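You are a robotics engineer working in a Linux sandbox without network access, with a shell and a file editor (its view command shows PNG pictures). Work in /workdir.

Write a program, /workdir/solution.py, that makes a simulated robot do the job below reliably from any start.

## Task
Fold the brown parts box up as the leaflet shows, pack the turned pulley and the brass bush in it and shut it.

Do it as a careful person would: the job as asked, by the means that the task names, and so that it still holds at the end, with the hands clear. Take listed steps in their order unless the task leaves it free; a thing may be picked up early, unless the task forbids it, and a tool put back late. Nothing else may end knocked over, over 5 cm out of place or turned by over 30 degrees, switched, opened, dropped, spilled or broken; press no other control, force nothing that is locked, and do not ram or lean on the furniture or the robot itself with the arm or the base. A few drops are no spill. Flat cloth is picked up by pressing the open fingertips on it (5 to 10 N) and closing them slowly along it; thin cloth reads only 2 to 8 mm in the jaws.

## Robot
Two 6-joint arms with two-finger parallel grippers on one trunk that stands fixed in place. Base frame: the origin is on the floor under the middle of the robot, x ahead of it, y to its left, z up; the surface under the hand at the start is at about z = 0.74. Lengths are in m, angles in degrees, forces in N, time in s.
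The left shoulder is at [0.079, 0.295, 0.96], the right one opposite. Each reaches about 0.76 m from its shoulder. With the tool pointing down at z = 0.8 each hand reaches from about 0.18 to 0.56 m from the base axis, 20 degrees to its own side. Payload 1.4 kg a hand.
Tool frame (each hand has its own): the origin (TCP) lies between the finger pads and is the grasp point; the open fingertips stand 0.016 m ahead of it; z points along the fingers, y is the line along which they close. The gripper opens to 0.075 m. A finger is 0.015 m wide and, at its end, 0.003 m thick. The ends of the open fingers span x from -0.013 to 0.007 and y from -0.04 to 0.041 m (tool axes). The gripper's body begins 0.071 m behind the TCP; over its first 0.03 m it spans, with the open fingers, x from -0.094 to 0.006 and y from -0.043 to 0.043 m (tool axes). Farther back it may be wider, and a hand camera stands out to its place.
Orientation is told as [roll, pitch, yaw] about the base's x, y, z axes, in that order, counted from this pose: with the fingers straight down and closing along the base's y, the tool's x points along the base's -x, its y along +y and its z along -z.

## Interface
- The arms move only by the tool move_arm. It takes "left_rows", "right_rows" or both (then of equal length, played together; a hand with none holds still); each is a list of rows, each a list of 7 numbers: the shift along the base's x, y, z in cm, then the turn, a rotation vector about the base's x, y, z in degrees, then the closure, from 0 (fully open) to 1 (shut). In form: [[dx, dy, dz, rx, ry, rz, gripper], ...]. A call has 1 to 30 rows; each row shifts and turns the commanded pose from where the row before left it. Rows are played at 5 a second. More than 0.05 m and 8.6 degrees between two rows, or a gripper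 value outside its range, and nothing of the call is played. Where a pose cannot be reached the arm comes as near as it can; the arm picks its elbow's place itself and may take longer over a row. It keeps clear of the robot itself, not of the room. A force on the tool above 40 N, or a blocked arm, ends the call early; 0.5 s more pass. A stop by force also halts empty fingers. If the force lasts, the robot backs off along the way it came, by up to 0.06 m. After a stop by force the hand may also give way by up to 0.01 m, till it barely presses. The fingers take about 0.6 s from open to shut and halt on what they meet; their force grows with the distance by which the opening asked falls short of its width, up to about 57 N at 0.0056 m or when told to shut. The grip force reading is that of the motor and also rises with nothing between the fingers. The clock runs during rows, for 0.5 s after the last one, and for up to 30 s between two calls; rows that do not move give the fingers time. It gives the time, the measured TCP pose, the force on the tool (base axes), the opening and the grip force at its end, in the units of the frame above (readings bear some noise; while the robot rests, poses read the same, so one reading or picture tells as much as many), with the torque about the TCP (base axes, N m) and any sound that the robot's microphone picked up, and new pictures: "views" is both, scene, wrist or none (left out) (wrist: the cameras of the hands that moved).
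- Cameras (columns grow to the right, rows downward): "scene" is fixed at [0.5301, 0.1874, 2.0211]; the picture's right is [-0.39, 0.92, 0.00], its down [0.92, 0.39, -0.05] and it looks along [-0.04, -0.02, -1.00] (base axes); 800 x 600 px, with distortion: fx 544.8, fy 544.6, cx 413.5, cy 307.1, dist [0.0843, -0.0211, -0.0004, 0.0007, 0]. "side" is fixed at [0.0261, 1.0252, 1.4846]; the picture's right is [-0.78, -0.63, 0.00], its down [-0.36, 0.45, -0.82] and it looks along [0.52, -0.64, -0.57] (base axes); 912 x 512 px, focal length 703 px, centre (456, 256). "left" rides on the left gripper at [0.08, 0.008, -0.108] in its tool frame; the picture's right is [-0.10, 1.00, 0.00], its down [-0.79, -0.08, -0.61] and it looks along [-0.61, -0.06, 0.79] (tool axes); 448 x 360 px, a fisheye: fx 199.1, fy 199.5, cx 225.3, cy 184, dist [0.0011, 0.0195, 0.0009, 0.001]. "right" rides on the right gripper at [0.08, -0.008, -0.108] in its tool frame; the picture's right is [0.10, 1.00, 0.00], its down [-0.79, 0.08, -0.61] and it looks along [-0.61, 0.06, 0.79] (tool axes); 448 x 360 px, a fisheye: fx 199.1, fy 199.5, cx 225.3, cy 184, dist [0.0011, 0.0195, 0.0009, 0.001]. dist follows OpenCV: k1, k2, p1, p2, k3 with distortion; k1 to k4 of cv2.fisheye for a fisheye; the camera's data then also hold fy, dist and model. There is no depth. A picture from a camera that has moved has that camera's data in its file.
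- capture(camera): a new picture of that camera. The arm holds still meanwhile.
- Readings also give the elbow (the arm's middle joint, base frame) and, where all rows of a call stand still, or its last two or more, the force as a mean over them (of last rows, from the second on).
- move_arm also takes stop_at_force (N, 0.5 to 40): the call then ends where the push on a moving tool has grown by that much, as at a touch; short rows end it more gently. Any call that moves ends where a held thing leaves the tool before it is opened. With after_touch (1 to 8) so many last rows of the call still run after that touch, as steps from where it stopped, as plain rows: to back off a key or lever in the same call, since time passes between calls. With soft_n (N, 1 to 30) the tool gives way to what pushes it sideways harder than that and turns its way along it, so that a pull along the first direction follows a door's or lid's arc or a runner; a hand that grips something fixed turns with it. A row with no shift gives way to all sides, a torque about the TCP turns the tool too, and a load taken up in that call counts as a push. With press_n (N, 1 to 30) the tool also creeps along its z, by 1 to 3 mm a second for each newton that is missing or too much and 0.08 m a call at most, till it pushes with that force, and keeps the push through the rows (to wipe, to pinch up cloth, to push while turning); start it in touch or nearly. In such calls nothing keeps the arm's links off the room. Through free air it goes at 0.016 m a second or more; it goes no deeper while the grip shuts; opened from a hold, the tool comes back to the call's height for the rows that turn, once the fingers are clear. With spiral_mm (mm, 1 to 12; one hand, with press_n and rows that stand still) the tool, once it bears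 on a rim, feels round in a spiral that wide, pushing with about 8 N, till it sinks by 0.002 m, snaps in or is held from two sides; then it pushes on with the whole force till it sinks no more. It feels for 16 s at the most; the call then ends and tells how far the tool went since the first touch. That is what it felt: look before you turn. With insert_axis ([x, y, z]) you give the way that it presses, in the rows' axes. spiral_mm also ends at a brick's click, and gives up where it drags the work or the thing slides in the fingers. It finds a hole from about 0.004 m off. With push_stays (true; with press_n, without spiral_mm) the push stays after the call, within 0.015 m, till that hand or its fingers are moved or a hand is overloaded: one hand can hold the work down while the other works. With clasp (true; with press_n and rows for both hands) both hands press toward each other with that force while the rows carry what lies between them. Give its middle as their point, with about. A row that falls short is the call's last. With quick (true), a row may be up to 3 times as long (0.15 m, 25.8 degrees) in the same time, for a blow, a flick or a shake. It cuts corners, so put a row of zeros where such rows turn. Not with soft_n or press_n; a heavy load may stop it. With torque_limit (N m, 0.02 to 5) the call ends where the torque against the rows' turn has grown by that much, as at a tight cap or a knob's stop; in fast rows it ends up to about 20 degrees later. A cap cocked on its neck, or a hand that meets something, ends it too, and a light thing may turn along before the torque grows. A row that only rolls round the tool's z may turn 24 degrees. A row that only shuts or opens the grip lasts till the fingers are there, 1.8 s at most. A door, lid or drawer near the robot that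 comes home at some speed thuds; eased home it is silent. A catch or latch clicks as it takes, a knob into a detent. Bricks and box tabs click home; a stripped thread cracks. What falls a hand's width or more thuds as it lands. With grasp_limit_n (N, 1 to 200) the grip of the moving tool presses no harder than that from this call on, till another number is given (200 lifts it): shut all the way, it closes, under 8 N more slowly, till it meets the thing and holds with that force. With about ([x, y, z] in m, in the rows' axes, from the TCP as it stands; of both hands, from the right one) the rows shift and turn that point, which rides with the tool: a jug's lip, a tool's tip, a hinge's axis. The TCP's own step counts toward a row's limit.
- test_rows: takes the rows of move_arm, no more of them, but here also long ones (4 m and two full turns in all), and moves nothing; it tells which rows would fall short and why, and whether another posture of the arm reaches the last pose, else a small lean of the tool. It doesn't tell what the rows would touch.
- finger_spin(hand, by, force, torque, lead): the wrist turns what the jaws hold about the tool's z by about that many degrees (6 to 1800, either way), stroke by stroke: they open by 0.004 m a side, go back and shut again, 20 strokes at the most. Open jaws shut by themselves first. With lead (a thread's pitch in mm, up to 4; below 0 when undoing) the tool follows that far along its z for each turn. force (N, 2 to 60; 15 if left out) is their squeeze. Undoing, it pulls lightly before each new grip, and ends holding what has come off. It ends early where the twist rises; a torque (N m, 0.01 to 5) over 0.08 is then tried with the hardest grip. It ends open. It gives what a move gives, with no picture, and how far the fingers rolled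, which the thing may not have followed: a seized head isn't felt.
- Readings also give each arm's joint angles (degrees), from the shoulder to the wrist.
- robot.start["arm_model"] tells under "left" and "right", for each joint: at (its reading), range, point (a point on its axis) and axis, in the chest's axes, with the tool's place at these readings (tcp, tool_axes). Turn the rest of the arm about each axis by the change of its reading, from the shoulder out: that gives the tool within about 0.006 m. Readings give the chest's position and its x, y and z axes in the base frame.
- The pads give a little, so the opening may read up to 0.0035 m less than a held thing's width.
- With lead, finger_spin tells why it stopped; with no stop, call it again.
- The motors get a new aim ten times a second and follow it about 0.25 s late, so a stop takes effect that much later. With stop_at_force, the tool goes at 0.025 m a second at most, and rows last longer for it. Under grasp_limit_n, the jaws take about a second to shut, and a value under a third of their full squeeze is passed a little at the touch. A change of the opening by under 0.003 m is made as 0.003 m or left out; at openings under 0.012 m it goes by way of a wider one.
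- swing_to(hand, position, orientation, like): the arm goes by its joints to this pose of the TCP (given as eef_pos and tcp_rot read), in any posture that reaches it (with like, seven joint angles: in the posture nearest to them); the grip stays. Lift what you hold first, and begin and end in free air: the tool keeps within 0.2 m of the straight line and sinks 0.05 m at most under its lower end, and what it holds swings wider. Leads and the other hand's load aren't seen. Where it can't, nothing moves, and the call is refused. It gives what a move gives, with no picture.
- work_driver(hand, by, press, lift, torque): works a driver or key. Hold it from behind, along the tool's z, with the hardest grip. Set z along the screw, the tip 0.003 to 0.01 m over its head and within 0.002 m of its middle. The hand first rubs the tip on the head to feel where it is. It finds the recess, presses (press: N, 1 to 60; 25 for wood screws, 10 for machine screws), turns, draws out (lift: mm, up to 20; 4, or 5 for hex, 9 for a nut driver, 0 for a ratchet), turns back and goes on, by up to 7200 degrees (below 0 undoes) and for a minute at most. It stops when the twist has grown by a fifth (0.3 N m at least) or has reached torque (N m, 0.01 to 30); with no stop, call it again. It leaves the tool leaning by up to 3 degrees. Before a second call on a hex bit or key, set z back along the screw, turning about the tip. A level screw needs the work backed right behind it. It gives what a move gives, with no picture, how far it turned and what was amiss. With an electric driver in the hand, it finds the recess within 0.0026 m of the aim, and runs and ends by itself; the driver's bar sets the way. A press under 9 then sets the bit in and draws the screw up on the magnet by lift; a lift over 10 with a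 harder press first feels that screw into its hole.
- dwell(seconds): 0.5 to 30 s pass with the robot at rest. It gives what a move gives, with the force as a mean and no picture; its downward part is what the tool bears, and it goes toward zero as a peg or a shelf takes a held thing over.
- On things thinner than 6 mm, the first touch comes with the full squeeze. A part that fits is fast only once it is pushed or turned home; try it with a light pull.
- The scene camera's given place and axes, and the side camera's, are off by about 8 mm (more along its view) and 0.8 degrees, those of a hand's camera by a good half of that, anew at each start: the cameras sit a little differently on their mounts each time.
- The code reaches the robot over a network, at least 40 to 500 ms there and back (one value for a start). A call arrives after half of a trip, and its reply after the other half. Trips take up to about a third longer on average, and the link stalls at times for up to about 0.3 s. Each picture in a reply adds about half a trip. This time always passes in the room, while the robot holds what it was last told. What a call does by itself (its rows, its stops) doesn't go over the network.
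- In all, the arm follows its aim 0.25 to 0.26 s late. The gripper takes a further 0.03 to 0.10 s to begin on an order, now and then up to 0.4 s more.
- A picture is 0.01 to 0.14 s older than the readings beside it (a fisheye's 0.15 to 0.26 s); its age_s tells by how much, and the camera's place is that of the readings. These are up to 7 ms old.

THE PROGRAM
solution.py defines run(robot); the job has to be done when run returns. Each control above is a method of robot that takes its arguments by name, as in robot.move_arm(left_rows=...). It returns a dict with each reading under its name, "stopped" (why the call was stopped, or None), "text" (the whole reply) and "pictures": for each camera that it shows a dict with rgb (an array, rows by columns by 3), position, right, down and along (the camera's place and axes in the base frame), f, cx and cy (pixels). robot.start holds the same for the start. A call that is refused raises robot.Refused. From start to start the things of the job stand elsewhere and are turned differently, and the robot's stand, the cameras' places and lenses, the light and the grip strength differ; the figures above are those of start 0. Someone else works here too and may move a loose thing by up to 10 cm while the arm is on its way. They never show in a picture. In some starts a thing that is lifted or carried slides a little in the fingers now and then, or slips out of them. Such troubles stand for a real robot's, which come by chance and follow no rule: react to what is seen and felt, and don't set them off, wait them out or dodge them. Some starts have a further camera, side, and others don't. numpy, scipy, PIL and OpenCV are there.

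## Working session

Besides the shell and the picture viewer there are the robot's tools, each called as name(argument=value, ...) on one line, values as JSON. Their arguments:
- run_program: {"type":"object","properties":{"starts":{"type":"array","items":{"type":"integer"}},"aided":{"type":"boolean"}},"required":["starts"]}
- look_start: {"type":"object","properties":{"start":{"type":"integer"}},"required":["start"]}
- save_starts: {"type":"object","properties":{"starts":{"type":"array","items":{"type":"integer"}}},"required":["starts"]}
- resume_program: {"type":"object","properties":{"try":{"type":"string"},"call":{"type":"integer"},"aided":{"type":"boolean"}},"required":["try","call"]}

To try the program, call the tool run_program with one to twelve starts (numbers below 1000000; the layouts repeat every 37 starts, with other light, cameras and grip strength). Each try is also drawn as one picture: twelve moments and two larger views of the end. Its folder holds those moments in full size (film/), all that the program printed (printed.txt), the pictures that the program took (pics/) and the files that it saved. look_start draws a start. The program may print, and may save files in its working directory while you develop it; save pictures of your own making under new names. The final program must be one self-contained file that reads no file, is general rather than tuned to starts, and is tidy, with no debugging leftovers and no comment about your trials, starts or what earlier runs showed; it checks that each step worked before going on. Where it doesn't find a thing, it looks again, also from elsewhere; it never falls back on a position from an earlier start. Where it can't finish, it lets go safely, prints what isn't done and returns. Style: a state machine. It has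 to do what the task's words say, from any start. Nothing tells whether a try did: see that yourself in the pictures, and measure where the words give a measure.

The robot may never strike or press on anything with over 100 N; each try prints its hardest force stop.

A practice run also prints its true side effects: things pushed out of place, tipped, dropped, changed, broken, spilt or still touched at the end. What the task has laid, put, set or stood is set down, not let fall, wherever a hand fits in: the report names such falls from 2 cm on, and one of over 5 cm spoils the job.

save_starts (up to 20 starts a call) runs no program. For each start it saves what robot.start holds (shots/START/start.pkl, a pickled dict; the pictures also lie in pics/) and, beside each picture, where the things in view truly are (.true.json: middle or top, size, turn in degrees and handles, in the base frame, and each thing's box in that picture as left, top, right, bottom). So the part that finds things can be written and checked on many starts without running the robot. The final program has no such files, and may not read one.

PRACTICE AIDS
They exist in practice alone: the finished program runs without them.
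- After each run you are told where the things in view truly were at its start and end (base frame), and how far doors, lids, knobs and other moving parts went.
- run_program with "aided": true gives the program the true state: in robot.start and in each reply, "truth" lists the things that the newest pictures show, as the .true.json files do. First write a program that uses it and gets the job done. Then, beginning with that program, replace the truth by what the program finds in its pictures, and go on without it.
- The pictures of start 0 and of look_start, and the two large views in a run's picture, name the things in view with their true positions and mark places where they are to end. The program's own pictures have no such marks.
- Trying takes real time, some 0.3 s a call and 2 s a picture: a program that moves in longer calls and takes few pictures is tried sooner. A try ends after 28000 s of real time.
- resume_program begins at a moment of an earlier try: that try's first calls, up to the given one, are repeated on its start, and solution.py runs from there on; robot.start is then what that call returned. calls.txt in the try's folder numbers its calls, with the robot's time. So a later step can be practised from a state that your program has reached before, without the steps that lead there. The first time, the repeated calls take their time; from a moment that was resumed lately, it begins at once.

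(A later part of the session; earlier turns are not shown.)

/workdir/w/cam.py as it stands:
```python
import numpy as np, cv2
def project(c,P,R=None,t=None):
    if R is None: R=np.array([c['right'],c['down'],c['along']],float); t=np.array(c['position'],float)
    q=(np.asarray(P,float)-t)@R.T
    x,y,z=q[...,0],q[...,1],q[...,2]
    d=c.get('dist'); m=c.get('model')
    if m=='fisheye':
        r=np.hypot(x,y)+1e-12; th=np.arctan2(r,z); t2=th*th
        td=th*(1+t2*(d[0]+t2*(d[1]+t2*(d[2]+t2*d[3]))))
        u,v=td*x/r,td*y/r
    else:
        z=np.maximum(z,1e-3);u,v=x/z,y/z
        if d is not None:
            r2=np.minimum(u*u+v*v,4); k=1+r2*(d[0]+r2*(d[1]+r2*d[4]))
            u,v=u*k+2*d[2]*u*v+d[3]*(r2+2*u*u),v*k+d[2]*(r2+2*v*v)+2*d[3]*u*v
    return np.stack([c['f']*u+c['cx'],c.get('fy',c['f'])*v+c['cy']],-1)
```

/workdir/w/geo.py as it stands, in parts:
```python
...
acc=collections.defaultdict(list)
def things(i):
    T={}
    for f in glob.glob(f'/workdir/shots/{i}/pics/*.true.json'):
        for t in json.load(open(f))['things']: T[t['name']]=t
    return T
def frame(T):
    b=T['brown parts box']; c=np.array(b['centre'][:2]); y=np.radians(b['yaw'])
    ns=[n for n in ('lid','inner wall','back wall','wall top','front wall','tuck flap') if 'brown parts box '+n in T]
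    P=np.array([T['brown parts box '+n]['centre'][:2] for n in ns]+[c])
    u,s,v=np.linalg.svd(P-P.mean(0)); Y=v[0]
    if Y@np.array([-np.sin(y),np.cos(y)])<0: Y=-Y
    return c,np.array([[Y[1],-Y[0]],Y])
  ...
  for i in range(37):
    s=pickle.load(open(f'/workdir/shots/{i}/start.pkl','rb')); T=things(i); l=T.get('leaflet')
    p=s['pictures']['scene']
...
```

View /workdir/w/top0.png

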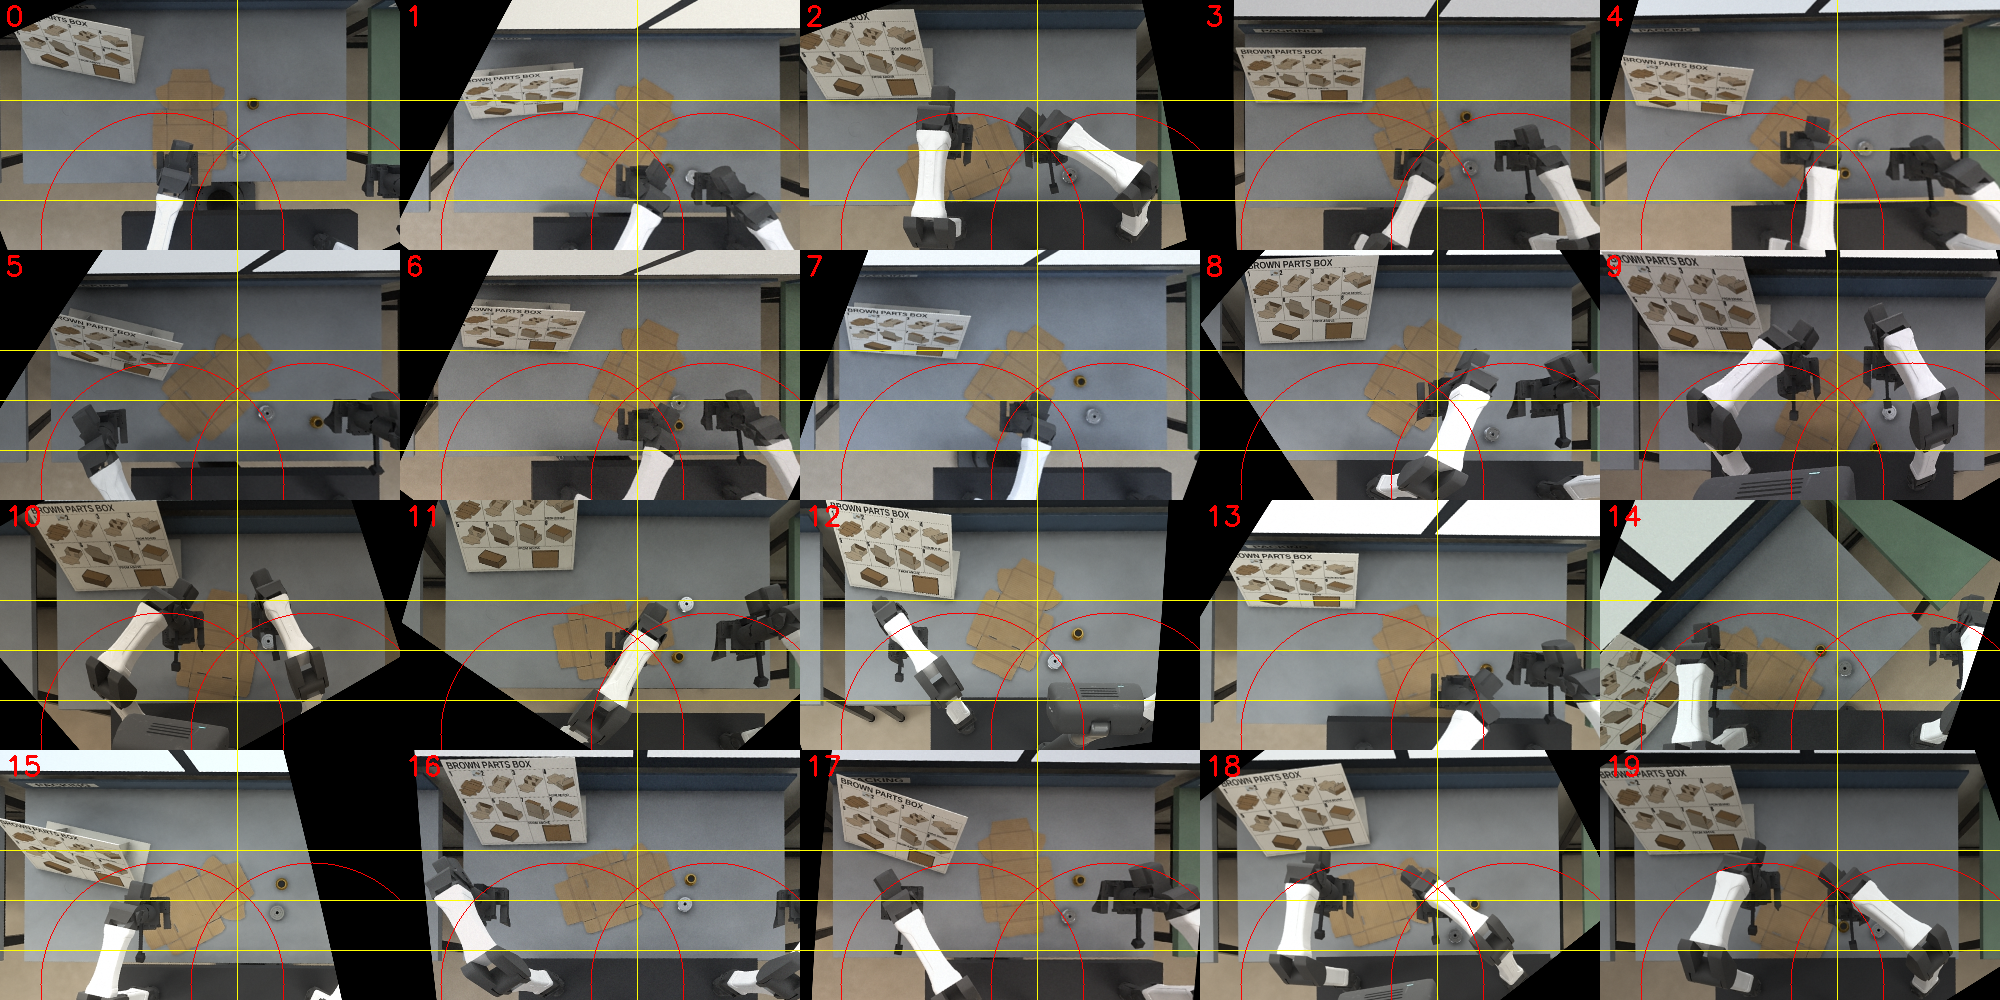

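View /workdir/w/top1.png

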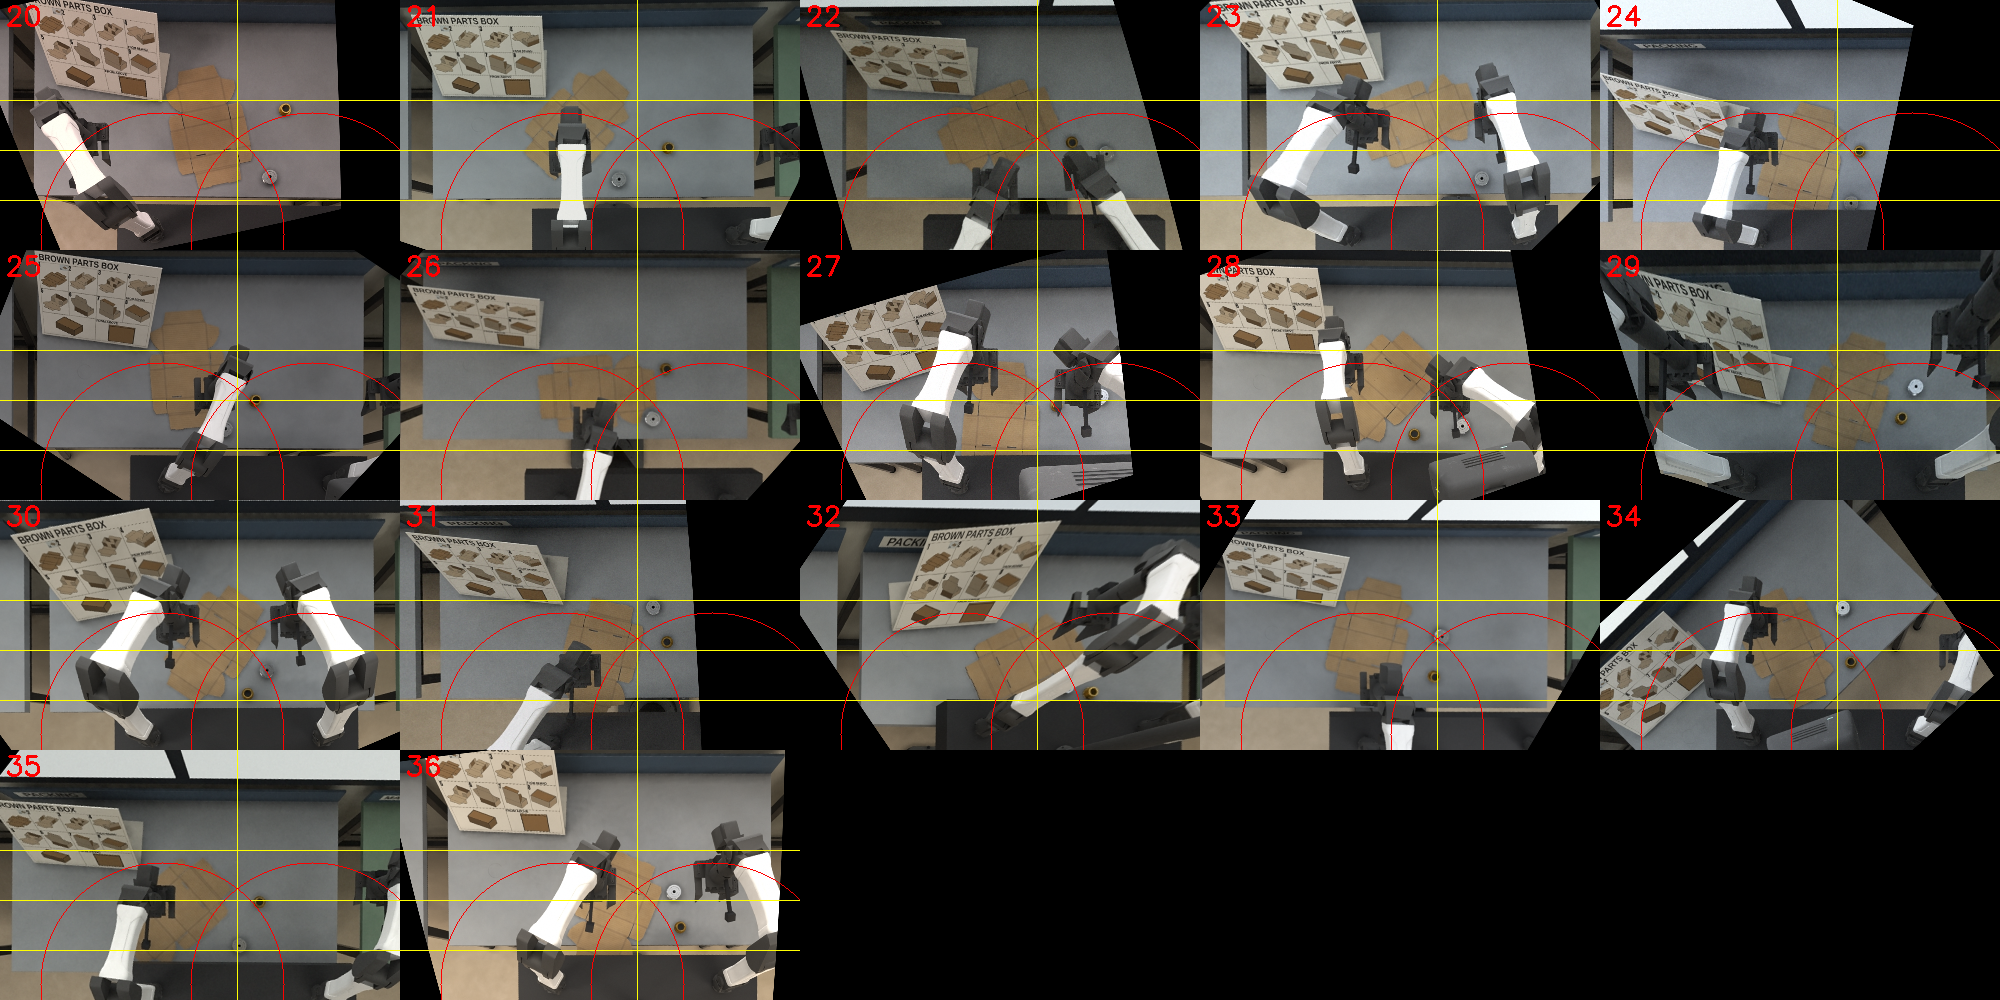

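```bash
cd /workdir; cat > w/lib.py <<'E'
import numpy as np, cv2, pickle
from scipy.spatial.transform import Rotation as Rot
from cam import project
R0=np.diag([-1.,1,-1])
def rv(v): return cv2.Rodrigues(np.asarray(v,float))[0]
def vr(R): return Rot.from_matrix(R).as_rotvec()
def rx(a): return rv([np.radians(a),0,0])
def ry(a): return rv([0,np.radians(a),0])
def rz(a): return rv([0,0,np.radians(a)])
def rpy(r,p,y): return rz(y)@ry(p)@rx(r)@R0
def to_rpy(R): return Rot.from_matrix(R@R0).as_euler('xyz',degrees=True)
IDX=[0,1,3,4,5,6]
class Kin:
    def __init__(s,m,chest):
        s.at=np.radians(np.array(m['at'])[IDX]); s.rng=np.radians(np.array(m['range'])[IDX])
        s.pt=np.array(m['point'])[IDX]+chest; s.ax=np.array(m['axis'])[IDX]; s.ax/=np.linalg.norm(s.ax,axis=1)[:,None]
        s.p=np.array(m['tcp'])+chest; u,_,v=np.linalg.svd(np.array(m['tool_axes']).T); s.R=u@v
    def fk(s,q,full=False):
        R=np.eye(3);t=np.zeros(3);A=[];P=[]
        for i in range(6):
            A.append(R@s.ax[i]);P.append(R@s.pt[i]+t)
            r=rv(s.ax[i]*(q[i]-s.at[i])); t=t+R@(s.pt[i]-r@s.pt[i]); R=R@r
        p=R@s.p+t
        if full: return p,R@s.R,np.array(A),np.array(P)
        return p,R@s.R
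    def jac(s,q):
        p,R,A,P=s.fk(q,True)
        return p,R,np.vstack([np.cross(A,p-P).T,A.T])
    def ik(s,p,R,q=None,n=60):
        q=(s.at if q is None else q).copy()
        for _ in range(n):
            pp,RR,J=s.jac(q); e=np.r_[p-pp,0.2*cv2.Rodrigues(R@RR.T)[0].ravel()]
            if np.linalg.norm(e)<1e-5: break
            J[3:]*=0.2
            d=J.T@np.linalg.solve(J@J.T+1e-4*np.eye(6),e); d*=min(1,0.4/np.abs(d).max())
            q=np.clip(q+d,s.rng[:,0],s.rng[:,1])
        return q,np.linalg.norm(e)
class Bot:
    def __init__(s,robot,model=None):
        s.r=robot; s.last=robot.start; s.log=[]
        s.cmd={h:[*s.pose(h),0.0] for h in ('left','right')}
        m=model or robot.start['arm_model']
        s.kin={h:Kin(m[h],np.array([0,0,0.96])) for h in m}
    def pose(s,h): return np.array(s.last[h+'_eef_pos']),rpy(*s.last[h+'_tcp_rot'])
    def q(s,h): return np.radians(np.array(s.last[h+'_joint angles'])[IDX])
    def rows(s,h,wps,step=0.03,turn=8):
        p,R,g=s.cmd[h]; out=[]
        for (p1,R1,g1) in wps:
            p1=p if p1 is None else np.array(p1,float); R1=R if R1 is None else R1; g1=g if g1 is None else g1
            w=np.degrees(vr(R1@R.T)); n=int(max(1,np.ceil(np.linalg.norm(p1-p)/step),np.ceil(np.linalg.norm(w)/turn)))
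            out+=[[*((p1-p)*100/n),*(w/n),g1]]*n
            p,R,g=p1,R1,g1
        s.cmd[h]=[p,R,g]
        return [[float(x) for x in r] for r in out]
    def move(s,left=None,right=None,step=0.03,turn=8,views='none',**k):
        rows={h:s.rows(h,w,step,turn) for h,w in (('left',left),('right',right)) if w}
        n=max(len(r) for r in rows.values())
        for h,r in rows.items(): r+=[[0,0,0,0,0,0,r[-1][6]]]*(n-len(r))
        for i in range(0,n,30):
            s.last=s.r.move_arm(**{h+'_rows':r[i:i+30] for h,r in rows.items()},views=views if i+30>=n else 'none',**k)
            s.log.append(s.last)
            if s.last['stopped']: print('STOP',s.last['stopped']); break
        return s.last
    def cap(s,c):
        r=s.r.capture(camera=c); s.log.append(r); return r
    def show(s,h,tag=''):
        p,R=s.pose(h); c=s.cmd[h]
        print(tag,h,'t',s.last['time'],'p',p,'err mm',np.round((p-c[0])*1000,1),'deg',np.round(np.degrees(vr(R@c[1].T)),1),'F',s.last[h+'_contact_force'],'op',s.last[h+'_opening'])
E
cat > solution.py <<'E'
import sys,os
sys.path.insert(0,'/workdir/w')
from lib import *
def run(robot):
    print(os.getcwd())
    b=Bot(robot)
    b.move(left=[([0.33,0.2,0.92],rpy(0,0,0),0)],views='wrist'); b.show('left'); print(b.last['text']); print(b.last.keys())
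    for i in range(3):
        b.move(left=[(None,None,0)]); b.show('left','still')
    for i in range(8):
        b.move(left=[(b.cmd['left'][0]+[0.002,0,0],None,0)]); b.show('left','+x')
    for i in range(8):
        b.move(left=[(b.cmd['left'][0]+[0,0.002,0],None,0)]); b.show('left','+y')
    for i in range(8):
        b.move(left=[(b.cmd['left'][0]+[0,0,0.002],None,0)]); b.show('left','+z')
    for p,o in [([0.42,0.18,0.85],(0,0,0)),([0.42,0.18,0.85],(0,25,0)),([0.32,0.18,0.85],(0,25,0)),([0.52,0.18,0.85],(0,0,0)),([0.42,0.1,0.85],(0,0,-60)),([0.42,0.1,0.85],(0,20,-90)),([0.42,0.26,0.85],(0,20,60)),([0.4,0.18,0.8],(0,0,0)),([0.4,0.18,0.85],(30,0,0)),([0.4,0.18,0.85],(-30,0,0)),([0.5,0.18,0.85],(0,-30,0))]:
        b.move(left=[(p,rpy(*o),0)]); b.show('left'); r=b.cap('left')
    print(r['text'],r.keys())
    b.move(left=[([0.36,0.1,0.88],rpy(0,0,0),1)]); b.cap('left')
    b.move(right=[([0.36,-0.12,0.9],rpy(0,0,0),0)]);b.move(right=[([0.36,-0.03,0.85],rpy(0,-20,90),0)]); b.cap('right'); b.cap('side')
    print(robot.test_rows(left_rows=[[30,0,0,0,0,0,0]]))
    pickle.dump(b.log,open('log.pkl','wb'))
E
```

```text
(no output)
```

run_program(starts=[0], aided=true)

```text
start 0: the program ran to its end; ended at 54 s after 57 calls; force stops 0; side effects: none; picture: runs/003_start0/film.png
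truly, at the start (base frame, m): brown parts box middle [0.43, 0.181, 0.741], turned -91.0 degrees; turned pulley middle [0.38, -0.016, 0.748], turned 135.0 degrees; brown parts box inside top [0.432, 0.181, 0.743], turned -91.0 degrees; brass bush middle [0.573, -0.073, 0.749], turned -154.0 degrees; brown parts box front wall middle [0.34, 0.182, 0.741], turned to -0.0 degrees (shut 90.0, open 0.0); brown parts box wall top middle [0.307, 0.182, 0.741], turned to -0.0 degrees (shut 90.0, open 0.0); brown parts box inner wall middle [0.275, 0.183, 0.741], turned to -0.0 degrees (shut 90.0, open 0.0); brown parts box left front ear middle [0.344, 0.302, 0.741], turned to -0.0 degrees (shut 90.0, open 0.0); brown parts box left side middle [0.432, 0.301, 0.741], turned to -0.0 degrees (shut 90.0, open 0.0); brown parts box right front ear middle [0.341, 0.061, 0.741], turned to -0.0 degrees (shut 90.0, open 0.0); brown parts box right side middle [0.429, 0.06, 0.741], turned to -0.0 degrees (shut 90.0, open 0.0); brown parts box back wall middle [0.521, 0.179, 0.741], turned to -0.0 degrees (shut 90.0, open 0.0); brown parts box left back ear middle [0.52, 0.3, 0.741], turned to 0.0 degrees (shut 90.0, open 0.0); brown parts box right back ear middle [0.516, 0.059, 0.741], turned to 0.0 degrees (shut 90.0, open 0.0); brown parts box lid middle [0.607, 0.178, 0.741], turned to -0.0 degrees (shut 90.0, open 0.0); brown parts box left lid wing middle [0.611, 0.286, 0.741], turned to 0.0 degrees (shut 90.0, open 0.0)
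truly, at the end (base frame, m): brown parts box middle [0.43, 0.181, 0.741], turned -91.0 degrees; turned pulley middle [0.38, -0.016, 0.748], turned 135.0 degrees; brown parts box inside top [0.432, 0.181, 0.743], turned -91.0 degrees; brass bush middle [0.573, -0.073, 0.749], turned -154.0 degrees; brown parts box right front ear middle [0.341, 0.061, 0.741], turned to -0.0 degrees (shut 90.0, open 0.0); brown parts box front wall middle [0.34, 0.182, 0.741], turned to -0.0 degrees (shut 90.0, open 0.0); brown parts box right side middle [0.429, 0.06, 0.741], turned to -0.0 degrees (shut 90.0, open 0.0); brown parts box wall top middle [0.307, 0.182, 0.741], turned to -0.0 degrees (shut 90.0, open 0.0); brown parts box inner wall middle [0.275, 0.183, 0.741], turned to -0.0 degrees (shut 90.0, open 0.0); brown parts box right back ear middle [0.516, 0.059, 0.741], turned to 0.0 degrees (shut 90.0, open 0.0); brown parts box back wall middle [0.521, 0.179, 0.741], turned to -0.0 degrees (shut 90.0, open 0.0); brown parts box left front ear middle [0.344, 0.302, 0.741], turned to -0.0 degrees (shut 90.0, open 0.0); brown parts box left side middle [0.432, 0.301, 0.741], turned to -0.0 degrees (shut 90.0, open 0.0); brown parts box right lid wing middle [0.608, 0.07, 0.741], turned to 0.0 degrees (shut 90.0, open 0.0); brown parts box left back ear middle [0.52, 0.3, 0.741], turned to 0.0 degrees (shut 90.0, open 0.0); brown parts box lid middle [0.607, 0.178, 0.741], turned to -0.0 degrees (shut 90.0, open 0.0)
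truly, parts that move: brown parts box front wall turns from 90 (shut) to 0 (open) degrees: -0 at the start, -0 to -0 on the way, -0 at the end; brown parts box wall top turns from 90 (shut) to 0 (open) degrees: -0 at the start, -0 to -0 on the way, -0 at the end; brown parts box inner wall turns from 90 (shut) to 0 (open) degrees: -0 at the start, -0 to -0 on the way, -0 at the end; brown parts box left front ear turns from 90 (shut) to 0 (open) degrees: -0 at the start, -0 to -0 on the way, -0 at the end; brown parts box left side turns from 90 (shut) to 0 (open) degrees: -0 at the start, -0 to -0 on the way, -0 at the end; brown parts box right front ear turns from 90 (shut) to 0 (open) degrees: -0 at the start, -0 to -0 on the way, -0 at the end; brown parts box right side turns from 90 (shut) to 0 (open) degrees: -0 at the start, -0 to -0 on the way, -0 at the end; brown parts box back wall turns from 90 (shut) to 0 (open) degrees: -0 at the start, -0 to -0 on the way, -0 at the end
8]}, {'name': 'brown parts box right front ear', 'centre': [0.341, 0.061, 0.741], 'handles': [[0.319, 0.066, 0.741]], 'moves': 'turns', 'axis': [0.01, 1.0, 0.0], 'pivot': [0.37, 0.06, 0.741], 'now': -0.0, 'shut_open': [90.0, 0.0]}, {'name': 'brown parts box front wall', 'centre': [0.34, 0.182, 0.741], 'moves': 'turns', 'axis': [0.01, 1.0, 0.0], 'pivot': [0.369, 0.181, 0.741], 'now': -0.0, 'shut_open': [90.0, 0.0]}, {'name': 'brown parts box right side', 'centre': [0.429, 0.06, 0.741], 'moves': 'turns', 'axis': [-1.0, 0.01, 0.0], 'pivot': [0.429, 0.089, 0.741], 'now': -0.0, 'shut_open': [90.0, 0.0]}, {'name': 'brown parts box wall top', 'centre': [0.307, 0.182, 0.741], 'moves': 'turns', 'axis': [0.01, 1.0, 0.0], 'pivot': [0.311, 0.182, 0.741], 'now': -0.0, 'shut_open': [90.0, 0.0]}, {'name':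 'brown parts box inner wall', 'centre': [0.275, 0.183, 0.741], 'handles': [[0.255, 0.183, 0.741]], 'moves': 'turns', 'axis': [0.01, 1.0, 0.0], 'pivot': [0.304, 0.182, 0.741], 'now': -0.0, 'shut_open': [90.0, 0.0]}, {'name': 'brown parts box right back ear', 'centre': [0.516, 0.059, 0.741], 'handles': [[0.539, 0.063, 0.741]], 'moves': 'turns', 'axis': [-0.01, -1.0, 0.0], 'pivot': [0.487, 0.059, 0.741], 'now': 0.0, 'shut_open': [90.0, 0.0]}, {'name': 'brown parts box back wall', 'centre': [0.521, 0.179, 0.741], 'moves': 'turns', 'axis': [-0.01, -1.0, 0.0], 'pivot': [0.492, 0.18, 0.741], 'now': -0.0, 'shut_open': [90.0, 0.0]}, {'name': 'brown parts box left front ear', 'centre': [0.344, 0.302, 0.741], 'handles': [[0.322, 0.291, 0.741]], 'moves': 'turns', 'axis': [0.01, 1.0, 0.0], 'pivot': [0.374, 0.303, 0.741], 'now': -0.0, 'shut_open': [90.0, 0.0]}, {'name': 'brown parts box left side', 'centre': [0.432, 0.301, 0.741], 'moves': 'turns', 'axis': [1.0, -0.01, 0.0], 'pivot': [0.432, 0.272, 0.741], 'now': -0.0, 'shut_open': [90.0, 0.0]}, {'name': 'brown parts box right lid wing', 'centre': [0.608, 0.07, 0.741], 'handles': [[0.622, 0.049, 0.741]], 'moves': 'turns', 'axis': [-1.0, 0.01, 0.0], 'pivot': [0.605, 0.091, 0.741], 'now': 0.0, 'shut_open': [90.0, 0.0]}, {'name': 'brown parts box left back ear', 'centre': [0.52, 0.3, 0.741], 'handles': [[0.542, 0.288, 0.741]], 'moves': 'turns', 'axis': [-0.01, -1.0, 0.0], 'pivot': [0.49, 0.301, 0.741], 'now': 0.0, 'shut_open': [90.0, 0.0]}, {'name': 'brown parts box lid', 'centre': [0.607, 0.178, 0.741], 'moves': 'turns', 'axis': [-0.01, -1.0, 0.0], 'pivot': [0.55, 0.179, 0.741], 'now': -0.0, 'shut_open': [90.0, 0.0]}], 'pictures': {}}
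```

```bash
cd /workdir; ls runs/003_start0 runs/003_start0/pics; cut -c1-220 runs/003_start0/printed.txt | head -90; head -5 runs/003_start0/calls.txt | cut -c1-200
```

```text
runs/003_start0:
calls.txt
film
film.png
log.pkl
pics
printed.txt
solution.py

runs/003_start0/pics:
000_left.json
000_left.png
000_right.json
000_right.png
000_scene.json
000_scene.png
000_side.json
000_side.png
001_left.json
001_left.png
034_left.json
034_left.png
036_left.json
036_left.png
039_left.json
039_left.png
041_left.json
041_left.png
043_left.json
043_left.png
046_left.json
046_left.png
048_left.json
048_left.png
051_left.json
051_left.png
053_left.json
053_left.png
055_left.json
055_left.png
058_left.json
058_left.png
060_left.json
060_left.png
064_right.json
064_right.png
065_side.json
065_side.png
/workdir/runs/003_start0
 left t 1.5 p [0.3273 0.2044 0.9297] err mm [-2.7  4.4  9.7] deg [ 0.4  0.3 -0.5] F [1.2, -0.1, -0.1] op 0.0752
time: 1.5
left_eef_pos: [0.3273, 0.2044, 0.9297]
left_tcp_rot: [0.4, 0.3, -0.5]
left_contact_force: [1.2, -0.1, -0.1]
left_wrist_torque: [0.02, 0.05, -0.03]
left_opening: 0.0752
left_finger_force: 0.1
left_joint angles: [17.3, 13.1, 0.0, 101.4, 65.9, 90.3, 16.8]
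left_elbow: [0.136, 0.2762, 1.2168]
right_eef_pos: [0.2874, -0.418, 0.9901]
right_tcp_rot: [-0.2, 1.3, -0.4]
right_contact_force: [0.0, 0.3, 0.5]
right_wrist_torque: [-0.03, 0.02, -0.01]
right_opening: 0.0752
right_finger_force: 0.1
right_joint angles: [-23.1, 6.3, 0.0, 95.9, 78.9, 90.7, -22.7]
right_elbow: [0.1049, -0.3189, 1.2221]
left joints allow a turn about the tool's z of: [140.0, -100.0]
chest position: [-0.0, -0.0, 0.9598]
chest axes: [[1.0, 0.0, 0.0], [0.0, 1.0, 0.0], [0.0, 0.0, 1.0]]
dict_keys(['stopped', 'text', 'time', 'left_eef_pos', 'left_tcp_rot', 'left_contact_force', 'left_wrist_torque', 'left_opening', 'left_finger_force', 'left_joint angles', 'left_elbow', 'right_eef_pos', 'right_tcp_rot', '
still left t 2.3 p [0.3326 0.2018 0.9283] err mm [2.6 1.8 8.3] deg [-0.  -1.  -0.2] F [1.0, 1.1, 2.1] op 0.0752
still left t 3.1 p [0.3325 0.2018 0.9282] err mm [2.5 1.8 8.2] deg [-0.  -1.  -0.2] F [0.0, -0.1, 0.7] op 0.0752
still left t 3.9 p [0.3324 0.2018 0.9282] err mm [2.4 1.8 8.2] deg [-0.  -1.  -0.2] F [-0.4, 0.2, 0.6] op 0.0752
+x left t 4.7 p [0.3328 0.2017 0.9268] err mm [0.8 1.7 6.8] deg [ 0.1 -0.7 -0.2] F [-0.8, -0.6, 0.7] op 0.0752
+x left t 5.5 p [0.3326 0.2022 0.925 ] err mm [-1.4  2.2  5. ] deg [ 0.2 -0.4 -0.1] F [-0.4, 0.6, 0.8] op 0.0752
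+x left t 6.2 p [0.3328 0.2018 0.9229] err mm [-3.2  1.8  2.9] deg [ 0.3 -0.1 -0.2] F [-1.3, 0.3, -0.7] op 0.0752
+x left t 7.0 p [0.3328 0.2022 0.9217] err mm [-5.2  2.2  1.7] deg [ 0.4  0.2 -0.1] F [-2.3, 0.3, -0.5] op 0.0752
+x left t 7.8 p [0.3344 0.2023 0.9211] err mm [-5.6  2.3  1.1] deg [ 0.4  0.2 -0. ] F [-1.4, 0.9, 0.2] op 0.0752
+x left t 8.6 p [0.3375 0.2016 0.9205] err mm [-4.5  1.6  0.5] deg [ 0.4  0.2 -0. ] F [-1.8, 0.8, -0.9] op 0.0752
+x left t 9.4 p [0.3397 0.2011 0.9203] err mm [-4.3  1.1  0.3] deg [ 0.3  0.1 -0. ] F [-1.2, 0.6, -0.5] op 0.0752
+x left t 10.2 p [0.3405 0.2009 0.9204] err mm [-5.5  0.9  0.4] deg [ 0.3  0.1 -0. ] F [-1.3, -0.2, -0.3] op 0.0752
+y left t 11.0 p [0.3412 0.2011 0.9202] err mm [-4.8 -0.9  0.2] deg [0.3 0.  0.1] F [-1.9, -0.2, 0.0] op 0.0752
+y left t 11.8 p [0.3419 0.203  0.9205] err mm [-4.1 -1.   0.5] deg [0.3 0.  0.2] F [-2.0, 0.7, -0.5] op 0.0752
+y left t 12.6 p [0.3423 0.2045 0.9204] err mm [-3.7 -1.5  0.4] deg [0.3 0.  0.3] F [-1.1, 0.3, 0.3] op 0.0752
+y left t 13.3 p [0.343  0.2067 0.9203] err mm [-3.  -1.3  0.3] deg [0.3 0.  0.3] F [-0.6, 0.2, 0.6] op 0.0752
+y left t 14.1 p [0.344  0.2096 0.9205] err mm [-2.  -0.4  0.5] deg [0.3 0.  0.3] F [-0.4, -0.8, -0.8] op 0.0752
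+y left t 14.9 p [0.344  0.2108 0.9203] err mm [-2.  -1.2  0.3] deg [0.3 0.  0.2] F [-0.5, -0.3, -0.4] op 0.0752
+y left t 15.7 p [0.3446 0.2127 0.9205] err mm [-1.4 -1.3  0.5] deg [0.3 0.  0.2] F [-0.6, 0.2, -0.9] op 0.0752
+y left t 16.5 p [0.3454 0.2152 0.9205] err mm [-0.6 -0.8  0.5] deg [0.3 0.  0.3] F [-0.2, 0.1, 0.5] op 0.0752
+z left t 17.3 p [0.3454 0.2154 0.9205] err mm [-0.6 -0.6 -1.5] deg [0.3 0.  0.2] F [-0.4, -0.1, -1.0] op 0.0752
+z left t 18.1 p [0.3452 0.2154 0.9206] err mm [-0.8 -0.6 -3.4] deg [0.3 0.  0.2] F [-1.0, 0.1, 0.6] op 0.0752
+z left t 18.9 p [0.3442 0.2156 0.9207] err mm [-1.8 -0.4 -5.3] deg [0.4 0.3 0.2] F [-0.5, -0.4, -1.0] op 0.0752
+z left t 19.7 p [0.3425 0.2162 0.9217] err mm [-3.5  0.2 -6.3] deg [0.5 0.7 0.2] F [-0.9, 1.2, -0.4] op 0.0752
+z left t 20.4 p [0.3419 0.2163 0.9222] err mm [-4.1  0.3 -7.8] deg [0.6 0.9 0.2] F [-0.9, -0.2, -1.2] op 0.0752
+z left t 21.2 p [0.3414 0.2165 0.924 ] err mm [-4.6  0.5 -8. ] deg [0.6 1.  0.2] F [-1.3, -0.3, -1.8] op 0.0752
+z left t 22.0 p [0.3428 0.2161 0.9264] err mm [-3.2  0.1 -7.6] deg [0.5 0.8 0.2] F [0.0, -0.5, -0.9] op 0.0752
+z left t 22.8 p [0.342  0.2166 0.9281] err mm [-4.   0.6 -7.9] deg [0.6 1.1 0.3] F [-0.8, -0.3, -1.3] op 0.0752
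 left t 24.2 p [0.4105 0.1887 0.8554] err mm [-9.5  8.7  5.4] deg [ 0.6  0.9 -0.3] F [-0.2, 0.9, -1.2] op 0.0752
 left t 25.7 p [0.4227 0.1781 0.851 ] err mm [ 2.7 -1.9  1. ] deg [ 0.5 -7.1  0. ] F [-4.2, 0.3, -0.3] op 0.0752
 left t 27.3 p [0.3143 0.1873 0.849 ] err mm [-5.7  7.3 -1. ] deg [ 1.2 -2.6 -0.7] F [1.1, 0.5, -0.1] op 0.0752
 left t 29.4 p [0.5175 0.1782 0.856 ] err mm [-2.5 -1.8  6. ] deg [-0.9 -5.7  0.6] F [-2.9, 0.8, -0.7] op 0.0752
 left t 31.7 p [0.4186 0.1049 0.8419] err mm [-1.4  4.9 -8.1] deg [-3.1 -1.3  2.5] F [1.6, -1.4, 0.3] op 0.0752
 left t 33.4 p [0.4182 0.0983 0.8522] err mm [-1.8 -1.7  2.2] deg [-7.6 -0.8  2.4] F [-3.0, 1.8, -0.5] op 0.0752
 left t 38.0 p [0.4147 0.2625 0.843 ] err mm [-5.3  2.5 -7. ] deg [ 5.  -0.9 -3. ] F [2.4, -0.1, 0.1] op 0.0752
 left t 40.3 p [0.3908 0.1798 0.7942] err mm [-9.2 -0.2 -5.8] deg [-0.2 -2.5  2.3] F [1.4, -1.2, -0.4] op 0.0752
 left t 41.8 p [0.4023 0.1726 0.8485] err mm [ 2.3 -7.4 -1.5] deg [-3.7 -5.3 -3.4] F [-0.8, 1.0, 0.1] op 0.0752
 left t 44.2 p [0.3984 0.1857 0.8435] err mm [-1.6  5.7 -6.5] deg [ 3.4 -3.   3.5] F [1.7, 0.6, 0.2] op 0.0752
 left t 46.1 p [0.4949 0.1773 0.8538] err mm [-5.1 -2.7  3.8] deg [-1.7 -3.7 -1.4] F [0.3, 0.3, 1.4] op 0.0752
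taken dict_keys(['stopped', 'text', 'taken', 'truth', 'pictures'])
{'stopped': None, 'text': 'left hand would fall short: row 1 (row 1: joint 4 at its end (1 is at the shoulder); short by 0.152 m and 0.0 degrees; no clear posture reaches the last pose from here)', 'left hand would fall 
1 1.5 s move_arm
2 2.3 s move_arm
3 3.1 s move_arm
4 3.9 s move_arm
5 4.7 s move_arm
```

```bash
cd /workdir; python3 -c "
import cv2,numpy as np,glob
fs=sorted(glob.glob('runs/003_start0/pics/0[3-6]*_*t.png'))
ims=[cv2.imread(f) for f in fs]; ims+=[ims[0]*0]*(16-len(ims))
cv2.imwrite('w/m.png',np.vstack([np.hstack(ims[r*4:r*4+4]) for r in range(4)]))
"; grep -A0 "fall short" runs/003_start0/printed.txt | cut -c1-700
```

```text
{'stopped': None, 'text': 'left hand would fall short: row 1 (row 1: joint 4 at its end (1 is at the shoulder); short by 0.152 m and 0.0 degrees; no clear posture reaches the last pose from here)', 'left hand would fall short': 'row 1 (row 1: joint 4 at its end (1 is at the shoulder); short by 0.152 m and 0.0 degrees; no clear posture reaches the last pose from here)', 'truth': [{'name': 'brown parts box', 'centre': [0.43, 0.181, 0.741], 'size': [0.183, 0.123, 0.003], 'yaw': -91.0, 'tilt': 0, 'foot_top_z': [0.74, 0.743]}, {'name': 'turned pulley', 'centre': [0.38, -0.016, 0.748], 'size': [0.056, 0.056, 0.017], 'yaw': 135.0, 'tilt': 0, 'foot_top_z': [0.74, 0.757]}, {'name': 'brown parts box i
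```

View /workdir/w/m.png

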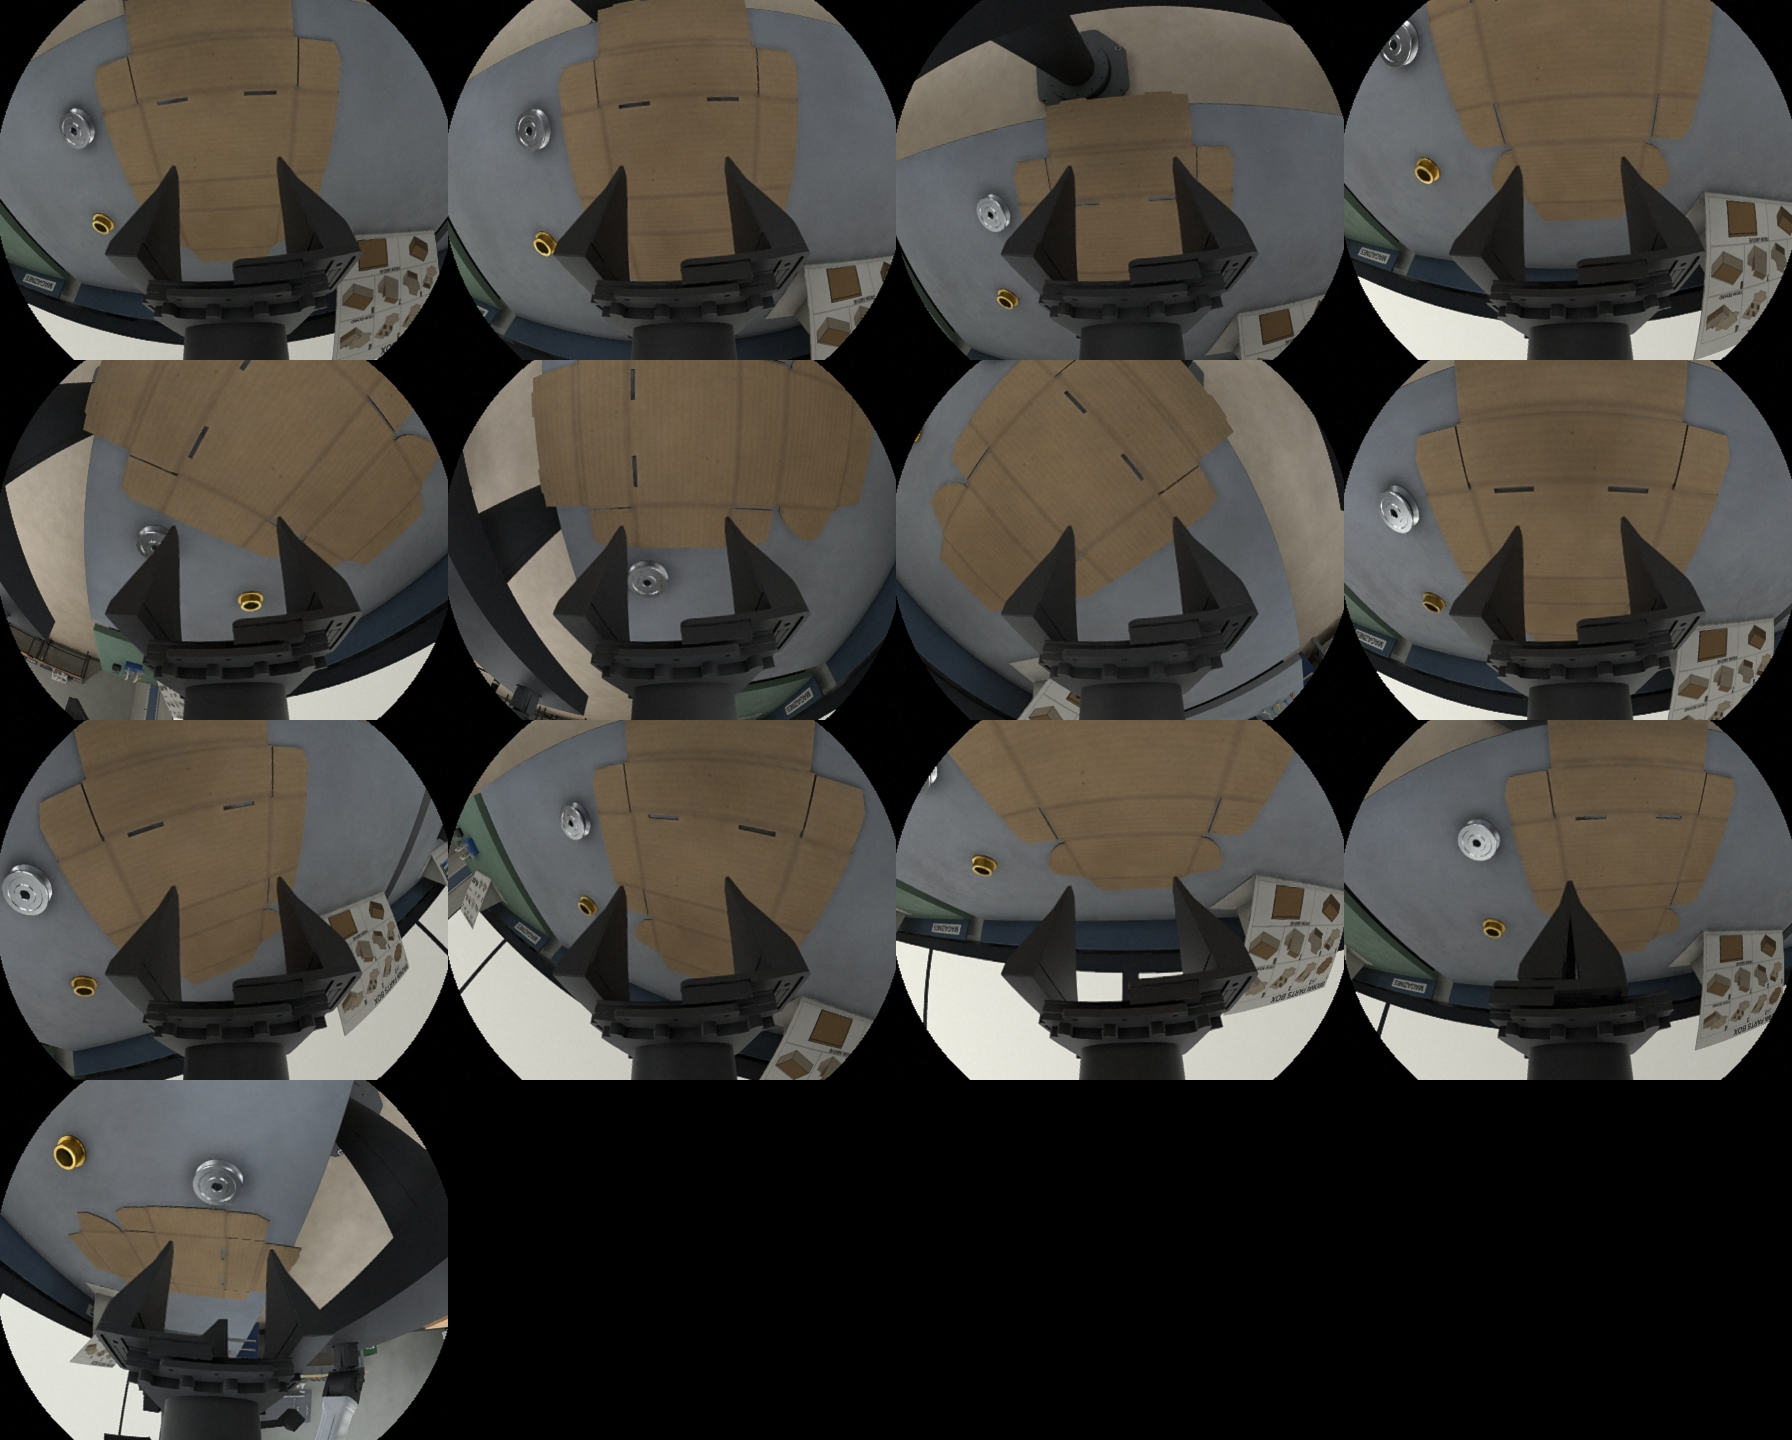

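```bash
cd /workdir; cat > w/rect.py <<'E'
import pickle,numpy as np,cv2,sys
sys.path.insert(0,'w')
from cam import project
from geo import things,frame
res=0.0005
xs=np.arange(-0.18,0.18,res); ys=np.arange(0.31,-0.21,-res)
X,Y=np.meshgrid(xs,ys)
ims=[]
for i in (20,12,38,16,24,17,5):
    s=pickle.load(open(f'shots/{i}/start.pkl','rb')); c=s['pictures']['scene']; c0,R=frame(things(i))
    P=np.dstack([np.stack([X,Y],-1)@R+c0,X*0+0.743])
    # coarse recentre
    im=cv2.remap(c['rgb'][...,::-1].copy(),*project(c,P).astype(np.float32).transpose(2,0,1).copy(),cv2.INTER_CUBIC)
    ims.append(im)
def chrom(im):
    f=cv2.GaussianBlur(im.astype(np.float32),(0,0),2); c=(f[...,2]-f[...,0])/(f.sum(2)+1); lo,hi=np.percentile(c,[15,85]); return np.clip((c-lo)/(hi-lo),0,1).astype(np.float32)
ref=chrom(ims[0]); acc=[ims[0].astype(float)]
for im in ims[1:4]:
    W=np.eye(3,dtype=np.float32)
    for s in (15,5,1):
        _,W=cv2.findTransformECC(cv2.GaussianBlur(ref,(0,0),s),cv2.GaussianBlur(chrom(im),(0,0),s),W,cv2.MOTION_HOMOGRAPHY,(3,100,1e-6))
    acc.append(cv2.warpPerspective(im,W,im.shape[1::-1],flags=cv2.WARP_INVERSE_MAP|cv2.INTER_CUBIC).astype(float))
a=np.clip(np.mean(acc,0)*1.4,0,255).astype(np.uint8)
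for v in np.arange(-0.2,0.32,0.02):
    x=int(round((v+0.18)/res)); y=int(round((0.31-v)/res))
    cv2.line(a,(x,0),(x,12),(0,255,255),1); cv2.line(a,(0,y),(12,y),(0,255,255),1)
    cv2.putText(a,'%d'%round(v*1000),(x-12,24),0,0.35,(0,255,255)); cv2.putText(a,'%d'%round(v*1000),(14,y+4),0,0.35,(0,255,255))
cv2.imwrite('w/m.png',a)
E
python3 w/rect.py
```

```text
(no output)
```

View /workdir/w/m.png

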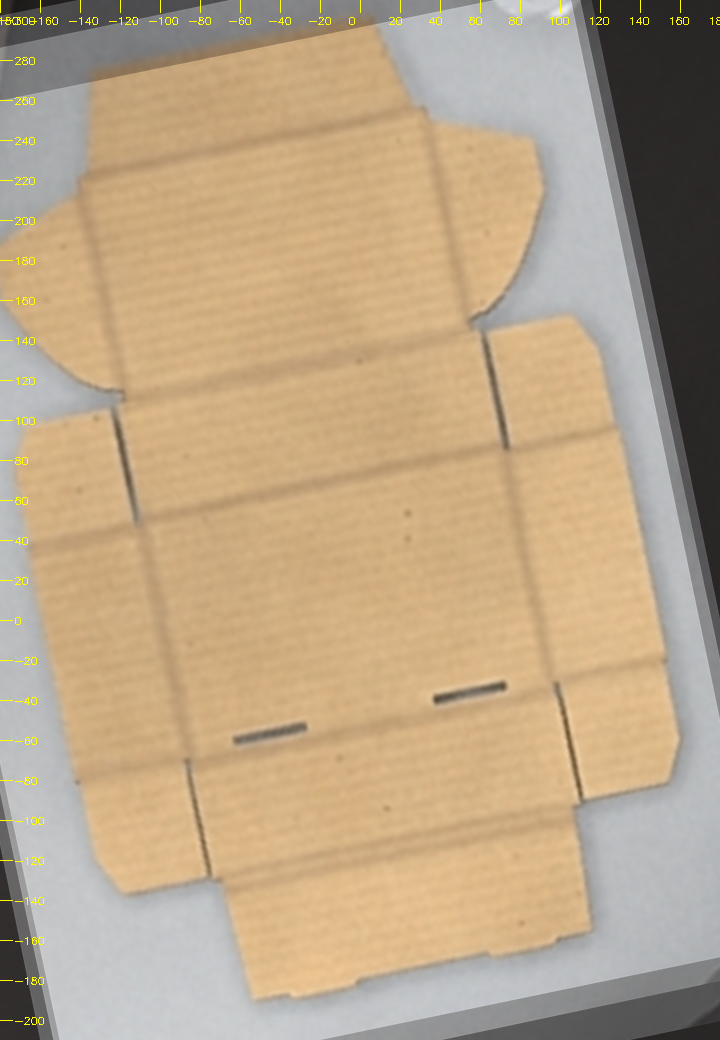

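```bash
cd /workdir; cat >> w/rect.py <<'E'
a=np.clip(np.mean(acc,0)*1.4,0,255).astype(np.uint8)
src=np.float32([[139,524],[507,449],[556,683],[187,759],[80,180],[424,108]])
mm=np.float32([[-91.5,61.5],[91.5,61.5],[91.5,-61.5],[-91.5,-61.5],[-87,232.5],[87,232.5]])
dst=np.stack([(mm[:,0]+170)*2.5,(300-mm[:,1])*2.5],-1)
H,_=cv2.findHomography(src,dst)
Hs=np.array([[0.0005,0,-0.18],[0,-0.0005,0.31],[0,0,1]])
s=pickle.load(open(f'shots/20/start.pkl','rb')); c=s['pictures']['scene']; c0,R=frame(things(20))
U,V=np.meshgrid(np.arange(850),np.arange(1250)); q=np.stack([U,V,U*0+1],-1)@(Hs@np.linalg.inv(H)).T; q=q[...,:2]/q[...,2:]
P=np.dstack([q@R+c0,U*0+0.743])
a=cv2.remap(c['rgb'][...,::-1].copy(),*project(c,P).astype(np.float32).transpose(2,0,1).copy(),cv2.INTER_CUBIC)
a=np.clip(a*1.4,0,255).astype(np.uint8); g=a.copy()
for v in np.arange(-200,320,20):
    x=int((v+170)*2.5); y=int((300-v)*2.5)
    cv2.line(g,(x,0),(x,1250),(255,0,0),1); cv2.line(g,(0,y),(850,y),(255,0,0),1)
a=cv2.addWeighted(a,0.8,g,0.2,0)
for v in np.arange(-200,320,20):
    x=int((v+170)*2.5); y=int((300-v)*2.5)
    cv2.putText(a,'%d'%v,(x-12,12),0,0.4,(0,0,255)); cv2.putText(a,'%d'%v,(0,y+4),0,0.4,(0,0,255))
cv2.imwrite('w/m.png',a)
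print(list(things(20)))
E
python3 w/rect.py
```

```text
['brown parts box', 'turned pulley', 'brown parts box inside', 'brass bush', 'brown parts box left front ear', 'brown parts box left side', 'brown parts box left back ear']
```

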